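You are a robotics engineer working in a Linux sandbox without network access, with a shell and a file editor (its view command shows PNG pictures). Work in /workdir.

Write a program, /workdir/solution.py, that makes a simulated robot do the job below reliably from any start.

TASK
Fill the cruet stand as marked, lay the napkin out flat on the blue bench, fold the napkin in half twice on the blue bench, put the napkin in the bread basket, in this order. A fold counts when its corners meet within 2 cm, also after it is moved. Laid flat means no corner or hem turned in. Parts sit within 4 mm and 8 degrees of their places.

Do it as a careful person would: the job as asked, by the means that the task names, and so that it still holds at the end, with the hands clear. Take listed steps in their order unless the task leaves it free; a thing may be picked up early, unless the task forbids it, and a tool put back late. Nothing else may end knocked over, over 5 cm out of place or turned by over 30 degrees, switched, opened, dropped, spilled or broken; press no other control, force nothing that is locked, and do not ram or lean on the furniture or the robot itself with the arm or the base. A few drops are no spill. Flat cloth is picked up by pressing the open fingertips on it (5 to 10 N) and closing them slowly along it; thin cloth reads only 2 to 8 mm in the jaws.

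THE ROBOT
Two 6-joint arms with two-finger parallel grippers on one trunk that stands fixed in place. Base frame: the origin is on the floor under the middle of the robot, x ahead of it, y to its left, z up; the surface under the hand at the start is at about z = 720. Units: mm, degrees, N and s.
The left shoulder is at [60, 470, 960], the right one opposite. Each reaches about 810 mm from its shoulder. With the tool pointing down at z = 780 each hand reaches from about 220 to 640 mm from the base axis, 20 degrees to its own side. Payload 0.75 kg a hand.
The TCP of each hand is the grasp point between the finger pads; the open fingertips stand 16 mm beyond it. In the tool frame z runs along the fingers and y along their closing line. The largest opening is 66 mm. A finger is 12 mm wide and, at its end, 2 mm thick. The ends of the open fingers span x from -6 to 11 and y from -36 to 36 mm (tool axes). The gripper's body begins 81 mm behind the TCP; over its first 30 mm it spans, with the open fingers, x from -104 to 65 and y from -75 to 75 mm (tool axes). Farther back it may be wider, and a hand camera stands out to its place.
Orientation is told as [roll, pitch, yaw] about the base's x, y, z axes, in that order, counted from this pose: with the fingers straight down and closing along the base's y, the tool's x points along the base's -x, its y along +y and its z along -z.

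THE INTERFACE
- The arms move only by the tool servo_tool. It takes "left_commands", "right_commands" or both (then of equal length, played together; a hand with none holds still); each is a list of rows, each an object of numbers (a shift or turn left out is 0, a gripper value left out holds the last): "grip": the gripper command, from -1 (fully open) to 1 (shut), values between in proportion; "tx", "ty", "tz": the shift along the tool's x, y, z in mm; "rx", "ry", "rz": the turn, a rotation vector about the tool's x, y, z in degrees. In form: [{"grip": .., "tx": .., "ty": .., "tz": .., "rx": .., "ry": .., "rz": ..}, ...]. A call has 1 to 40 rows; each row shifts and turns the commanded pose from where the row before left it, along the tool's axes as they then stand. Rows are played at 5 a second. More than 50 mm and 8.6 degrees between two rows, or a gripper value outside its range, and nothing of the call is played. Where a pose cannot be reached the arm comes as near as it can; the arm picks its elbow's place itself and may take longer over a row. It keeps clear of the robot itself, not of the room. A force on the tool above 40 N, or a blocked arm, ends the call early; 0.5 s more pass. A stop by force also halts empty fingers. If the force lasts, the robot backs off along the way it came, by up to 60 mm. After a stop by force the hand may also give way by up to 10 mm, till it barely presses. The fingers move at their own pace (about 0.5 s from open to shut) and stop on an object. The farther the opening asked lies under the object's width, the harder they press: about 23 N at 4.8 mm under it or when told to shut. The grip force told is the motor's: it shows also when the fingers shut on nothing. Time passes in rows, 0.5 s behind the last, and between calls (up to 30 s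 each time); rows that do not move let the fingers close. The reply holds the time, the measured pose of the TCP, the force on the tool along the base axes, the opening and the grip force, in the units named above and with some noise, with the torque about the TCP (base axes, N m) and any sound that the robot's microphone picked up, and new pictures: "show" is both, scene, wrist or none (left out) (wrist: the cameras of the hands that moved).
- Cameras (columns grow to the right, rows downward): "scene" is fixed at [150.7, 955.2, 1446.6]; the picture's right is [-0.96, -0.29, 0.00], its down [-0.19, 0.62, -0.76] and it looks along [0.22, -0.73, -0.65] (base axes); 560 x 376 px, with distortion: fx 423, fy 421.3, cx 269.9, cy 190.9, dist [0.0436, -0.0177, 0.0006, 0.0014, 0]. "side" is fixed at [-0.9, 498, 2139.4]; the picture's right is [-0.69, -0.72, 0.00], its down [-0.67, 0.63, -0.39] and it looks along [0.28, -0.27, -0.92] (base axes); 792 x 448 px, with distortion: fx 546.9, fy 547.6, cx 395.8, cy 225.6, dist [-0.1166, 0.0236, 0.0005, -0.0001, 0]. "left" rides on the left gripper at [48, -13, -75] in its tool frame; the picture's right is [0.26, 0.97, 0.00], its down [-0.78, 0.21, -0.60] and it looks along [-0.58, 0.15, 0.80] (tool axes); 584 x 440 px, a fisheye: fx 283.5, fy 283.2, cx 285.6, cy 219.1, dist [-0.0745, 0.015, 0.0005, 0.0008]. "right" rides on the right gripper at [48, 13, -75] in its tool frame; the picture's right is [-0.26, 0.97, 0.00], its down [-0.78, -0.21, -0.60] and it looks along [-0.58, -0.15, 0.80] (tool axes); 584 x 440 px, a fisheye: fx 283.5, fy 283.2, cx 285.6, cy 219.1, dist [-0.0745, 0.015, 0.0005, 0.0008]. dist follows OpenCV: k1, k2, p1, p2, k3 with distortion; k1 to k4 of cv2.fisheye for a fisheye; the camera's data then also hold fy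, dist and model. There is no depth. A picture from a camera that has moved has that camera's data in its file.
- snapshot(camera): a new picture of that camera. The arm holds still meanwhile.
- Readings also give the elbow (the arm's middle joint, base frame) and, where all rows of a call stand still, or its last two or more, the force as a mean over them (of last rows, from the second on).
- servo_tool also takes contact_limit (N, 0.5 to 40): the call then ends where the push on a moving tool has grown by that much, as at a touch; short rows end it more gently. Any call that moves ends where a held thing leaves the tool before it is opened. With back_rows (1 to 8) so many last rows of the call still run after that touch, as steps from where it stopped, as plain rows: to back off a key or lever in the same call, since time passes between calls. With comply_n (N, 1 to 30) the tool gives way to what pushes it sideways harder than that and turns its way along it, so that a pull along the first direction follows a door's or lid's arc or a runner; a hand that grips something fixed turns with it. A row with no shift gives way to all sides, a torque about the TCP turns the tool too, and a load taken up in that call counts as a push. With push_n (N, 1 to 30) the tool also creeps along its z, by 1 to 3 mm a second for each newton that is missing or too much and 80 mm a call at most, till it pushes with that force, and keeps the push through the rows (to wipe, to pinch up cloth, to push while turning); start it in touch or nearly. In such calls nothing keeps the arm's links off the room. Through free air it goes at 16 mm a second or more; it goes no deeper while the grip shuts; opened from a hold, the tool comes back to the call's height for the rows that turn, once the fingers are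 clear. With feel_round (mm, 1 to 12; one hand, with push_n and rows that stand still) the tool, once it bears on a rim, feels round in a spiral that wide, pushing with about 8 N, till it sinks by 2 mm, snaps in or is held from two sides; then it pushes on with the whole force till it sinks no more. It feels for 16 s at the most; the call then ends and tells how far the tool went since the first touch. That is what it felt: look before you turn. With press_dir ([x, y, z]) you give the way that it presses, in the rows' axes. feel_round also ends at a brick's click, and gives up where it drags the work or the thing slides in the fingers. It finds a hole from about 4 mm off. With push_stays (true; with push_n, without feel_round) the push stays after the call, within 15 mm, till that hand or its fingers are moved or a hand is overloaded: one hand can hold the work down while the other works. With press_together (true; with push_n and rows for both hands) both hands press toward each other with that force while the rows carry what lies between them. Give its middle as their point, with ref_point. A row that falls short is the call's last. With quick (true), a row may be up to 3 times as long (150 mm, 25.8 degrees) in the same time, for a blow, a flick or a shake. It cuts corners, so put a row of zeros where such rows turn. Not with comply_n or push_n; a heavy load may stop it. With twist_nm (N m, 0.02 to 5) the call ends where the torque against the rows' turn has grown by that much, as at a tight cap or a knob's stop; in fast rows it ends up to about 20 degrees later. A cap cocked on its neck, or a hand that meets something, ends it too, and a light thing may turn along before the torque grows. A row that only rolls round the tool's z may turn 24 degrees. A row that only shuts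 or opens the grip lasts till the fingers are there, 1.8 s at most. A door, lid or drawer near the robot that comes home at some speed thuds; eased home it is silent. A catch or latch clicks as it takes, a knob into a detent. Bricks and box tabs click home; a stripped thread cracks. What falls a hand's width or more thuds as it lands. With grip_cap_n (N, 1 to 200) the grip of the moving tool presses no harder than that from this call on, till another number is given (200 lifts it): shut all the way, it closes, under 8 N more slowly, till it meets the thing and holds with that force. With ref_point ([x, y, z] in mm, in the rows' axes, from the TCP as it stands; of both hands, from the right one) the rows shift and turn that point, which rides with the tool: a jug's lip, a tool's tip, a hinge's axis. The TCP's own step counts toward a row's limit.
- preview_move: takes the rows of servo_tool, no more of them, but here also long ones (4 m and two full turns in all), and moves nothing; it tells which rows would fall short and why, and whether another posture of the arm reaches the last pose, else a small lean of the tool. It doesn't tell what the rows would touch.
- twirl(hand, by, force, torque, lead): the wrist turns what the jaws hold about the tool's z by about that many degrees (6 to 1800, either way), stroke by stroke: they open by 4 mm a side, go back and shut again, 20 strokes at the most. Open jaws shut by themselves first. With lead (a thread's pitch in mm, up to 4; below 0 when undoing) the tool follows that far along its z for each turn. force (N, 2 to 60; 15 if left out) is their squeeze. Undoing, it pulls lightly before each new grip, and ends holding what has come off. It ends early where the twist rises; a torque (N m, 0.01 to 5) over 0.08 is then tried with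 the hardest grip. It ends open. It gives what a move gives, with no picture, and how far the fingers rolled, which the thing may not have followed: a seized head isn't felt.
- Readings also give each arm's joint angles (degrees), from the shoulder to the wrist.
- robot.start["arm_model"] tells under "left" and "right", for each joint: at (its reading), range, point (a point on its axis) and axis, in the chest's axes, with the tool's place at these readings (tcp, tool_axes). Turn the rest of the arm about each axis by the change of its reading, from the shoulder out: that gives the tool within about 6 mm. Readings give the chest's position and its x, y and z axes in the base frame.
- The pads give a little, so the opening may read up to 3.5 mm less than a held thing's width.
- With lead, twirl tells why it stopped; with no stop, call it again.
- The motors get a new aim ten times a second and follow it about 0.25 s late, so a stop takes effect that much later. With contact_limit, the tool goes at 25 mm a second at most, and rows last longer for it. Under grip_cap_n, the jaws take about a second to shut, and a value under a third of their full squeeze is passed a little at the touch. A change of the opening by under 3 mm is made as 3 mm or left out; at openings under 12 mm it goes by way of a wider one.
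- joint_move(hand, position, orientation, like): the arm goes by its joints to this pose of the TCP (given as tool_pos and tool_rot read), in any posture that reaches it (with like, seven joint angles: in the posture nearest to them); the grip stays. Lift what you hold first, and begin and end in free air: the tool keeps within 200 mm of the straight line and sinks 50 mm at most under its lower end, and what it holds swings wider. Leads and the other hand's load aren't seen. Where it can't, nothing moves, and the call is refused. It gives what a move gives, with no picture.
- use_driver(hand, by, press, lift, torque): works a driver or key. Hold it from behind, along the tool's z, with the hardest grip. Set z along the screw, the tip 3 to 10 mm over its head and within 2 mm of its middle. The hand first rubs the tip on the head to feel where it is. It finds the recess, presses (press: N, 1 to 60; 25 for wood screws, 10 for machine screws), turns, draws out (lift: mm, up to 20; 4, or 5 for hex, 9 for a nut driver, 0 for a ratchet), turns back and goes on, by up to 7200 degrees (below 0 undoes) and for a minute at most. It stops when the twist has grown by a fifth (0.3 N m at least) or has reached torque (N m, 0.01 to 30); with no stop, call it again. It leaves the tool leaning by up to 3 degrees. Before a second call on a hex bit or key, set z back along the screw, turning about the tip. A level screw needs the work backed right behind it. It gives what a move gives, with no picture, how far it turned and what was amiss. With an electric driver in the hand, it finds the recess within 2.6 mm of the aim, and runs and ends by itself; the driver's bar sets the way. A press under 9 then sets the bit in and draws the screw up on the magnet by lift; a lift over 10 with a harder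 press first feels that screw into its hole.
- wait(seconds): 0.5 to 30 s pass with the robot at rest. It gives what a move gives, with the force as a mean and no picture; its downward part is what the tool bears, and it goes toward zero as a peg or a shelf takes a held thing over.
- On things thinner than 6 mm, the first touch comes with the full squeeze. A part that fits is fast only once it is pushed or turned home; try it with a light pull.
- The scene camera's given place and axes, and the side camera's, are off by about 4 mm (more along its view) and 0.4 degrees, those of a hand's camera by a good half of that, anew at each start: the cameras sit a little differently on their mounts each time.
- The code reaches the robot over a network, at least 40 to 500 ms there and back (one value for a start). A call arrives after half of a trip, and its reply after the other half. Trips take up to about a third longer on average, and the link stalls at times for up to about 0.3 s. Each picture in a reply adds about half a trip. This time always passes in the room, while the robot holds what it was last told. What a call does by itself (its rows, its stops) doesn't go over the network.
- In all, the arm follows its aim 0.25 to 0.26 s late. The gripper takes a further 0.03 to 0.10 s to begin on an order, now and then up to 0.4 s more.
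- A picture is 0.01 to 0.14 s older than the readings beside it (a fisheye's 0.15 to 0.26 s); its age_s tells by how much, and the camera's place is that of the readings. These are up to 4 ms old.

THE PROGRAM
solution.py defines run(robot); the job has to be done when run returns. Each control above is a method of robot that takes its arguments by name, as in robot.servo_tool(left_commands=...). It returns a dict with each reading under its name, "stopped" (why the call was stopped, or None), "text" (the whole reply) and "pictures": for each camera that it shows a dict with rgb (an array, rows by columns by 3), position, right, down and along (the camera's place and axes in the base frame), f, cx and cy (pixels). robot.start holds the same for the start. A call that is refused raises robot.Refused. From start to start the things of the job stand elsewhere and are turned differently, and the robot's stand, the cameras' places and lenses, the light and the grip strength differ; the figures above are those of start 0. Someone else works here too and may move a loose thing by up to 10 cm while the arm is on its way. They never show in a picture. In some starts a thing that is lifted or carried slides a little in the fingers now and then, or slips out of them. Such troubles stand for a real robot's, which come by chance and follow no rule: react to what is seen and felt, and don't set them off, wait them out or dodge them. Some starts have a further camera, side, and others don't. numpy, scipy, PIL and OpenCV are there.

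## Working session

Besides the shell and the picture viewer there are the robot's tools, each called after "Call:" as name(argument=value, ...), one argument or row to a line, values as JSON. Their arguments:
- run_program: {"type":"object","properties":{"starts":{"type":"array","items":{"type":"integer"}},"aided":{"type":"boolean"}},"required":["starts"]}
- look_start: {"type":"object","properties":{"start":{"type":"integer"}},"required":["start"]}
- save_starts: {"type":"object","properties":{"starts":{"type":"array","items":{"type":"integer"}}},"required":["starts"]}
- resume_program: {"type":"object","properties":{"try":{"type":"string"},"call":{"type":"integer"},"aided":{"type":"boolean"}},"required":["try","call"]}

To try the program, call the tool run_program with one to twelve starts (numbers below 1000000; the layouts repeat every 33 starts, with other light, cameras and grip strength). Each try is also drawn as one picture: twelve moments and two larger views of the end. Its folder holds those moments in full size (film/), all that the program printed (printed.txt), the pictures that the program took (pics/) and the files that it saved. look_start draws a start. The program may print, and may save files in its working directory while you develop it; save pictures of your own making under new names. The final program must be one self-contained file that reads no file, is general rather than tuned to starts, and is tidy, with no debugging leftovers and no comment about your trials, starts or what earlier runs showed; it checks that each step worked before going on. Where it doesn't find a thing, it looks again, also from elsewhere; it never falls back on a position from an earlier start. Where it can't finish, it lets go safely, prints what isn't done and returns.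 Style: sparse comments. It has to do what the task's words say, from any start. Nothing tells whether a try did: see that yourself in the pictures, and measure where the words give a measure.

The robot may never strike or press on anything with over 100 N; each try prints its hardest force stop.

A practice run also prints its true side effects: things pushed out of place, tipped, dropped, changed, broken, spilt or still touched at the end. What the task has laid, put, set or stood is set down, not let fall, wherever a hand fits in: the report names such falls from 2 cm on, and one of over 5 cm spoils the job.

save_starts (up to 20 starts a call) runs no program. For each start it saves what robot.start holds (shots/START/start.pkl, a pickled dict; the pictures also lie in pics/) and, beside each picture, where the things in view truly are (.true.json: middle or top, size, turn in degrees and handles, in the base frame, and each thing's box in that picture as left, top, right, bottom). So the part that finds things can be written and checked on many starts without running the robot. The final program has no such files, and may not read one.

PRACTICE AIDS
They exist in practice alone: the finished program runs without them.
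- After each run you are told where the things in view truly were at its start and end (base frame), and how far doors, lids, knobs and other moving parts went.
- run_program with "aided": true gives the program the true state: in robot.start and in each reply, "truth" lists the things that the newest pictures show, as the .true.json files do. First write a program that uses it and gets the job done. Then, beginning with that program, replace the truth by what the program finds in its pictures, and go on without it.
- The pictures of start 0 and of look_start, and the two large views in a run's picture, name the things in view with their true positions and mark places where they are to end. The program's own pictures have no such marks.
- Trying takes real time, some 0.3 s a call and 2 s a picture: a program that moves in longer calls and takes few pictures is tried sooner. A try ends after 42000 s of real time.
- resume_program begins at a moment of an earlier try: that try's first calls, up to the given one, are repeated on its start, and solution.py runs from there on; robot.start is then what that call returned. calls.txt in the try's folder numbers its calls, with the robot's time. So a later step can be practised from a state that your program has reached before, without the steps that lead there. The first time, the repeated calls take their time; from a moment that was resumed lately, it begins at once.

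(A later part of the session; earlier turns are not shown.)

View /workdir/dev/o.png

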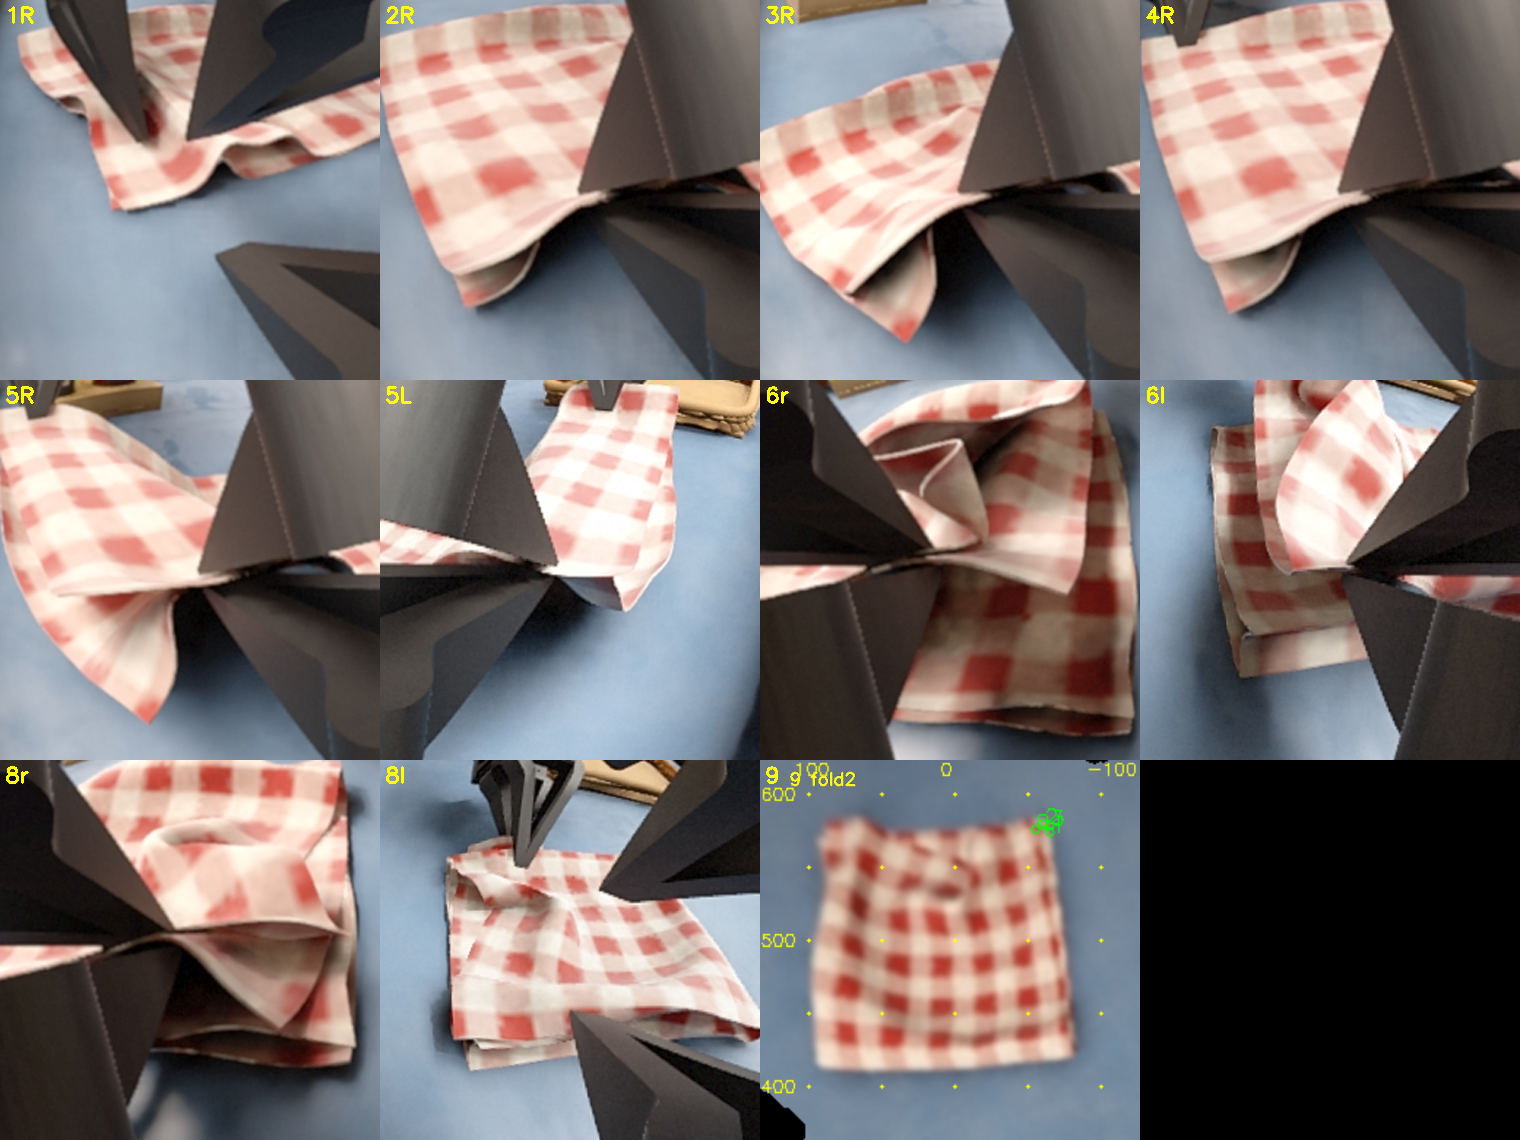

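```bash
cd /workdir; wc -l dev/parts/*.py; cat dev/parts/75_scoop.py
```

```text
< truncated lines 88-160 >
...0] - rgb[..., 2] > (bench + white) / 2 * (rgb[..., 0] + rgb[..., 2]) + 6
    return ndimage.binary_opening(cloth, np.ones((3, 3)))


class Scoop:
    """An edge that a hand takes from outside; places count from a corner along it, inward and up."""

    def __init__(self, arm, corner, along, middle, gape=40, deep=24):
        self.arm, self.corner, self.along, self.gape, self.deep = arm, corner, unit(along), gape, deep
        across = toward(heading(along) + 90)
        self.inward = across * np.sign(across @ (middle - corner))
        self.axes = np.array([[*self.along, 0], [*self.inward, 0], UP])
        self.grasp = 40.0

    def point(self, *place):
        return at_height(self.corner, BENCH_Z) + np.stack(np.broadcast_arrays(*place), -1) @ self.axes

    def place(self, point):
        return (point - self.point(0, 0, 0)) @ self.axes.T

    def pose(self, inside, height, width=0, flip=0, slope=SLOPE, ahead=0):
        return sloped(self.arm, self.point(self.grasp + ahead, inside, height), heading(self.inward), slope, flip, width)

    def fingertip(self):
        pose = self.arm.pose()
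        closing = tool_axes(pose[3:])[:, 1]
        return self.place(tip_of(pose) - self.arm.width / 2 * closing * np.sign(closing[2]))

    def find_corner(self, view, size=36):
        """The place of the cloth's corner."""
        steps = np.arange(size, -20, -0.5)
        score = (cloth_at(view, self.point(steps[:, None], steps, 3)) - 0.5).cumsum(0).cumsum(1)
        print("corner", steps[list(np.unravel_index(score.argmax(), score.shape))])
        return np.minimum(steps[list(np.unravel_index(score.argmax(), score.shape))], 20)

    def follow_corner(self, view):
        self.corner = self.point(*self.find_corner(view), 0)[:2]

    def edge(self, view):
        """The cloth's lower edge, taken to rise upright from where it lies on the bench."""
        points = self.point(np.arange(-20, 100.0)[:, None], np.arange(-15, 24, 0.5), 1)
        cloth = cloth_at(view, points)
        if cloth.any(1).sum() < 50:
            raise Mishap("the napkin's hem was not found")
        seen, eye = self.place(points[np.arange(len(points)), cloth.argmax(1)][cloth.any(1)]), self.place(view.position)
        seen = seen[np.argmin(seen[:10, 1] + 0.5 * seen[:10, 0]):]
        return eye + (seen - eye) * (np.percentile(seen[:, 1], 20) - eye[1]) / (seen - eye)[:, 1:2]


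def mouth(edge):
    """Where a finger finds the most room under an edge, and that room."""
    places = edge[0, 0] + np.arange(75)
    heights = np.interp(places, edge[:, 0], edge[:, 2])
    feet = [np.argmin(heights[:25] + 0.1 * places[:25]), 40 + np.argmin(heights[40:] + 0.1 * places[40:])]
    heights -= np.polyval(np.polyfit(places[feet], heights[feet], 1), places)
    room = ndimage.minimum_filter1d(heights, 11)
    best = 14 + np.argmax((room + 0.5 * ndimage.uniform_filter1d(heights, 11))[14:60])
    return places[best] + 1, room[best]


class Folder:
    def __init__(self, hands):
        self.hands, self.rig, self.survey, self.room = hands, hands.rig, hands.survey, hands.room

    def together(self, scoops, route, speed, width=None, **options):
        grips = None if width is None else {scoop.arm: grip_for(width) for scoop in scoops}
        if self.rig.move({scoop.arm: route(scoop) for scoop in scoops}, speed, grips, **options):
            raise Mishap("the napkin could not be carried")

    def jaws(self, scoops, pose, first, last):
        """Opens or shuts the jaws while the lower finger stays."""
        widths = np.r_[np.linspace(first, last, int(abs(last - first) / 7) + 2)[1:], last]
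        self.rig.play({scoop.arm: [pose(scoop, width) for width in widths] for scoop in scoops},
                      {scoop.arm: [grip_for(width) for width in widths] for scoop in scoops})

    def slide_in(self, scoop, clear=2.0):
        """Feels for the bench beside the cloth and leads the lower finger in just clear of it; returns its height."""
        self.together([scoop], lambda s: [s.pose(-18, 5, s.gape)], 100, scoop.gape)
        self.rig.settle([scoop.arm], 1.5, 3)
        self.together([scoop], lambda s: [s.pose(-18, -4, s.gape)], 20, pressing=True)
        floor, trim = scoop.fingertip()[2], 1.0
        for inside in (-16, -12, -8, -4, *range(0, scoop.deep + 1, 6)):
            height = floor + clear + max(inside - 6, 0) / 10
            self.rig.move({scoop.arm: [scoop.pose(inside, height + trim, scoop.gape)]}, 40, pressing=True)
            _, reached, up = scoop.fingertip()
            trim += 0.5 * (height - up) + 0.5 * (inside - reached > 2)
            print((scoop.fingertip() - [scoop.grasp, inside, floor]).round(1).tolist(), end=" ")
        self.debug("under", [scoop])
        return floor

    def clamp(self, scoop, height):
        self.together([scoop], lambda s: [s.pose(s.deep, height, s.gape)], 50)
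        self.jaws([scoop], lambda s, width: s.pose(s.deep, height, width), scoop.gape, 0)
        print("clamp", scoop.arm.width, scoop.fingertip())
        self.debug("clamped", [scoop])
        return scoop.arm.width

    def take_hems(self, scoop):
        """Clamps the strip's open corner while the other hand arches the hems; tells whether it has both layers."""
        rig, hands, arm, other = self.rig, self.hands, scoop.arm, self.rig.other(scoop.arm)
        over = lambda *place: sloped(other, scoop.point(ARCH / 2 + 17, *place), heading(-scoop.inward), 52, -90)
        rig.travel({arm: [scoop.pose(-26, 14, scoop.gape)], other: [over(45, 50)]}, 120, {other: grip_for(ARCH)})
        scoop.follow_corner(rig.look(arm))
        rig.travel({arm: [scoop.pose(-30, 6, scoop.gape)], other: [over(28, 14)]}, 90)
        rig.settle([other], 1.5, 3)
        hands.touch_down({other: over(28, 6)}, 10)
        for gather in (GATHER, GATHER + 6, GATHER + 12):
            hands.work_jaws({other: other.goal}, {other: 1.6 * scoop.along}, ARCH - gather)
            self.debug("arched", [scoop])
            edge = scoop.edge(rig.look(arm))
            place, room = mouth(edge)
            print("mouth", edge[0], place, room)
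            if room > 2.5:
                break
        scoop.corner, scoop.grasp = scoop.point(0, edge[0, 1], 0)[:2], place + FINGER
        floor = self.slide_in(scoop, 0.5)
        hands.work_jaws({other: other.goal}, {other: 1.2 * scoop.along}, ARCH)
        scoop.grasp = 28
        self.together([scoop], lambda s: [s.pose(s.deep, floor + 3, s.gape, ahead=-3)], 30)
        self.debug("slid", [scoop])
        hands.unload([other])
        rig.travel({other: [raised(other.goal, 20), over(70, 90)]}, 120)
        self.clamp(scoop, floor + 3)
        end = scoop.find_corner(rig.look(arm), 45)[0]
        scoop.corner, scoop.grasp = scoop.corner + end * scoop.along, scoop.grasp - end
        self.together([scoop], lambda s: [s.pose(s.deep, 45, ahead=12)], 70)
        return self.has_all(scoop)

    def take_crease(self, scoop):
        """Clamps the crease as near to its end as it can be caught."""
        for scoop.grasp in (24, 40, 60):
            self.together([scoop], lambda s: [s.pose(-16, 80, 0, -45, 46), s.pose(-26, 14, s.gape)], 150, scoop.gape)
            scoop.follow_corner(self.rig.look(scoop.arm))
            if self.clamp(scoop, self.slide_in(scoop) + 3) > 0.6:
                break

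    def give_back(self, scoops):
        """Lays lifted edges down where they were."""
        self.together(scoops, lambda s: [s.pose(s.deep, 22, ahead=4), s.pose(s.deep, 9, ahead=-4)], 60)
        self.jaws(scoops, lambda s, width: s.pose(s.deep, 9, width, ahead=-4), 0, 28)
        self.together(scoops, lambda s: [s.pose(-18, 9, 28, ahead=-4), s.pose(-28, 50, 28)], 60)

    def let_go(self, scoop, height):
        """Lays a corner down that has been turned over, and draws the finger out from under it."""
        over = lambda inside, height, width: scoop.pose(inside, height, width, FLIP, SLOPE + 5)
        self.together([scoop], lambda s: [over(s.deep, height, 0)], 60)
        self.rig.settle([scoop.arm], 1.5, 3)
        self.debug("laid", [scoop])
        self.jaws([scoop], lambda s, width: over(s.deep, height, width), 0, 30)
        self.together([scoop], lambda s: [over(-18, height, 30), over(-28, 70, 30)], 60)

    def withdraw(self, scoops, flip=0):
        self.together(scoops, lambda s: [s.pose(-40, 200, 16, flip * share, ahead=150 - 80 * share - s.grasp)
                                         for share in np.linspace(1, 0, 5)], 200)

    def has_all(self, scoop):
        """Whether no cloth is left lying under a lifted corner."""
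        view, points = self.rig.look(scoop.arm), scoop.point(np.arange(0, 21, 2)[:, None], np.arange(4, 25, 2), 2)
        under = np.mean(hues(sample(smooth(view, 1), view.project(points)))[1] > 0)
        print("under", under)
        self.debug("lifted", [scoop])
        return under < 0.04 and scoop.arm.width > 0.6

    def tauten(self, held, drawn):
        """Lifts the clamped end and draws it taut."""
        for drawn.deep in range(drawn.deep, -20, -7):
            self.together([held, drawn], lambda s: [s.pose(s.deep, 68, ahead=25)], 70, pressing=drawn.deep < 10)
            lag = sum(scoop.fingertip()[1] - scoop.deep for scoop in (held, drawn))
            print("lag", drawn.deep, lag)
            if drawn.deep < 10 and lag > 4:
                break
        drawn.deep += lag

    def take_end(self, creased, open_):
        """Lifts the strip's end by both corners; tells whether all its layers came along."""
        rig, arm = self.rig, open_.arm
        above = sloped(creased.arm, open_.point(48, 100, 180), heading(-open_.inward), 52, -90)
        rig.travel({arm: [open_.pose(*place, 0, -45, 46) for place in ((-70, 200), (-24, 65))],
                    creased.arm: [above, raised(above, -60)]}, 220, {arm: grip_for(open_.gape)})
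        for _ in range(4):
            if self.take_hems(open_):
                break
            self.give_back([open_])
        else:
            return False
        self.together([open_], lambda s: [s.pose(s.deep, 10, ahead=-2)], 70)
        self.take_crease(creased)
        self.tauten(open_, creased)
        if self.has_all(open_) and creased.arm.width > 0.6:
            return True
        self.give_back([creased, open_])
        return False

    def arc(self, start, end, share):
        """A pose on the way of a corner that is turned over onto another; halfway the hand lies level."""
        ahead, high = (1 - np.cos(np.pi * share)) / 2, np.sin(np.pi * share)
        first, last = start.point(start.grasp, start.deep, 16), end.point(end.grasp + 14, end.deep, 32)
        tip = first + ahead * (last - first) + (153 - start.grasp) * high * UP
        for slope in np.arange(SLOPE + 5 * share - 40 * high ** 2, 50, 2):
            pose = sloped(start.arm, tip, heading(start.inward), slope, FLIP * share)
            if self.room.clearance(start.arm, pose, 0) > 15:
                break
        return pose

    def fold_over(self, napkin):
        """Turns the near end of the strip over onto its far end; tells whether it got hold of both layers."""
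        rig = self.rig
        far_left, near_left, near_right, far_right = napkin.upright
        sides = (rig.left, near_left, far_left, 40, 12), (rig.right, near_right, far_right, 28, 24)
        ends = {Scoop(arm, near, far - near, napkin.middle, *bite): Scoop(arm, far, near - far, napkin.middle)
                for arm, near, far, *bite in sides}
        creased, open_ = ends
        if not self.take_end(creased, open_):
            self.withdraw(ends)
            return False
        for start, end in ends.items():
            end.grasp, end.deep = start.grasp, start.deep
        self.together(ends, lambda s: [self.arc(s, ends[s], share / 12) for share in range(3, 13)], 110)
        rig.settle(rig.arms, 2, 2)
        self.debug("over", ends.values())
        for end in ends.values():
            end.follow_corner(rig.look(end.arm))
        span = lambda scoops: np.subtract(*(s.point(s.grasp, s.deep, 0)[:2] for s in scoops)) @ open_.inward
        ends[creased].deep += span(ends.values()) - span(ends)
        print("left", ends[creased].deep)
        self.together(ends.values(), lambda s: [s.pose(s.deep, 26, 0, FLIP, SLOPE + 5)], 60)
        self.let_go(ends[creased], 22)
        self.let_go(ends[open_], 12)
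        self.withdraw(list(ends.values()), FLIP)
        return True

    def turn_stack(self, napkin):
        """Slides the stack under the open fingertips till its crease, which lies near, faces the basket."""
        hands, arm, basket = self.hands, self.rig.right, self.room.basket
        _, left, right, _ = napkin.upright
        inward = heading(left - right) - 90
        holds = [hold for _, hold in hands.holds(arm, napkin.middle, inward - 45, 66, tilts=2)]
        hold = min(holds, key=lambda hold: abs(hold.yaw - 45) - abs(hold.pitch))
        spin, shift = wrap(basket[2] + 90 - inward), basket[:2] + 355 * toward(basket[2] + 90) - hold.point
        route = np.array([hold.pose(hold.point + share * shift, 2, share * spin, (1 - share) * hold.pitch)
                          for share in np.linspace(0, 1, 7)])
        hands.approach({arm: raised(route[0], 18)}, 66)
        self.rig.settle([arm], 2, 2)
        pressed = hands.touch_down({arm: route[0]}, 6)[arm] - route[0]
        self.rig.move({arm: route[1:] + pressed}, 40, pressing=True)
        hands.lift_off([arm])

    def stow(self, napkin):
        """Draws the stack by its crease over the rim into the basket; tells whether it got hold of it."""
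        arm, basket = self.rig.right, self.room.basket
        _, _, near, far = napkin.upright
        crease = Scoop(arm, near, far - near, napkin.middle)
        rim = Scoop(arm, basket[:2] + BASKET_HALF * toward(basket[2] + 90), toward(basket[2]), napkin.middle)
        crease.grasp, rim.grasp = norm(far - near) / 2, 0
        self.together([crease], lambda s: [s.pose(-16, height, s.gape) for height in (200, 20)], 160, crease.gape)
        self.slide_in(crease)
        if self.clamp(crease, 16) < 1.7:
            self.give_back([crease])
            return False
        route = [crease.pose(crease.deep, 45)] + [rim.pose(*step[:2], slope=step[2]) for step in OVER_RIM]
        self.together([rim], lambda s: route + [s.pose(-186, 24, slope=58)], 70)
        self.debug("laid")  # dev
        self.jaws([rim], lambda s, width: s.pose(-186, 22, width, slope=62), 0, 18)
        self.together([rim], lambda s: [s.pose(*at, 18, slope=72) for at in ((-200, 28), (-210, 45), (-210, 100))], 50)
        return True

    def see_stowed(self):
        arm, basket = self.rig.right, self.room.basket
        views = [self.survey.see(arm, viewpoint(arm, at_height(basket, BASKET_FLOOR), basket[2], 5, 330))]
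        napkin = Napkin(views, self.room, BASKET_FLOOR + 6)
        if napkin.area < 0.08 * SIDE ** 2:
            return self.hands.see()
        self.hands.debug("stowed", napkin)
        return napkin
```

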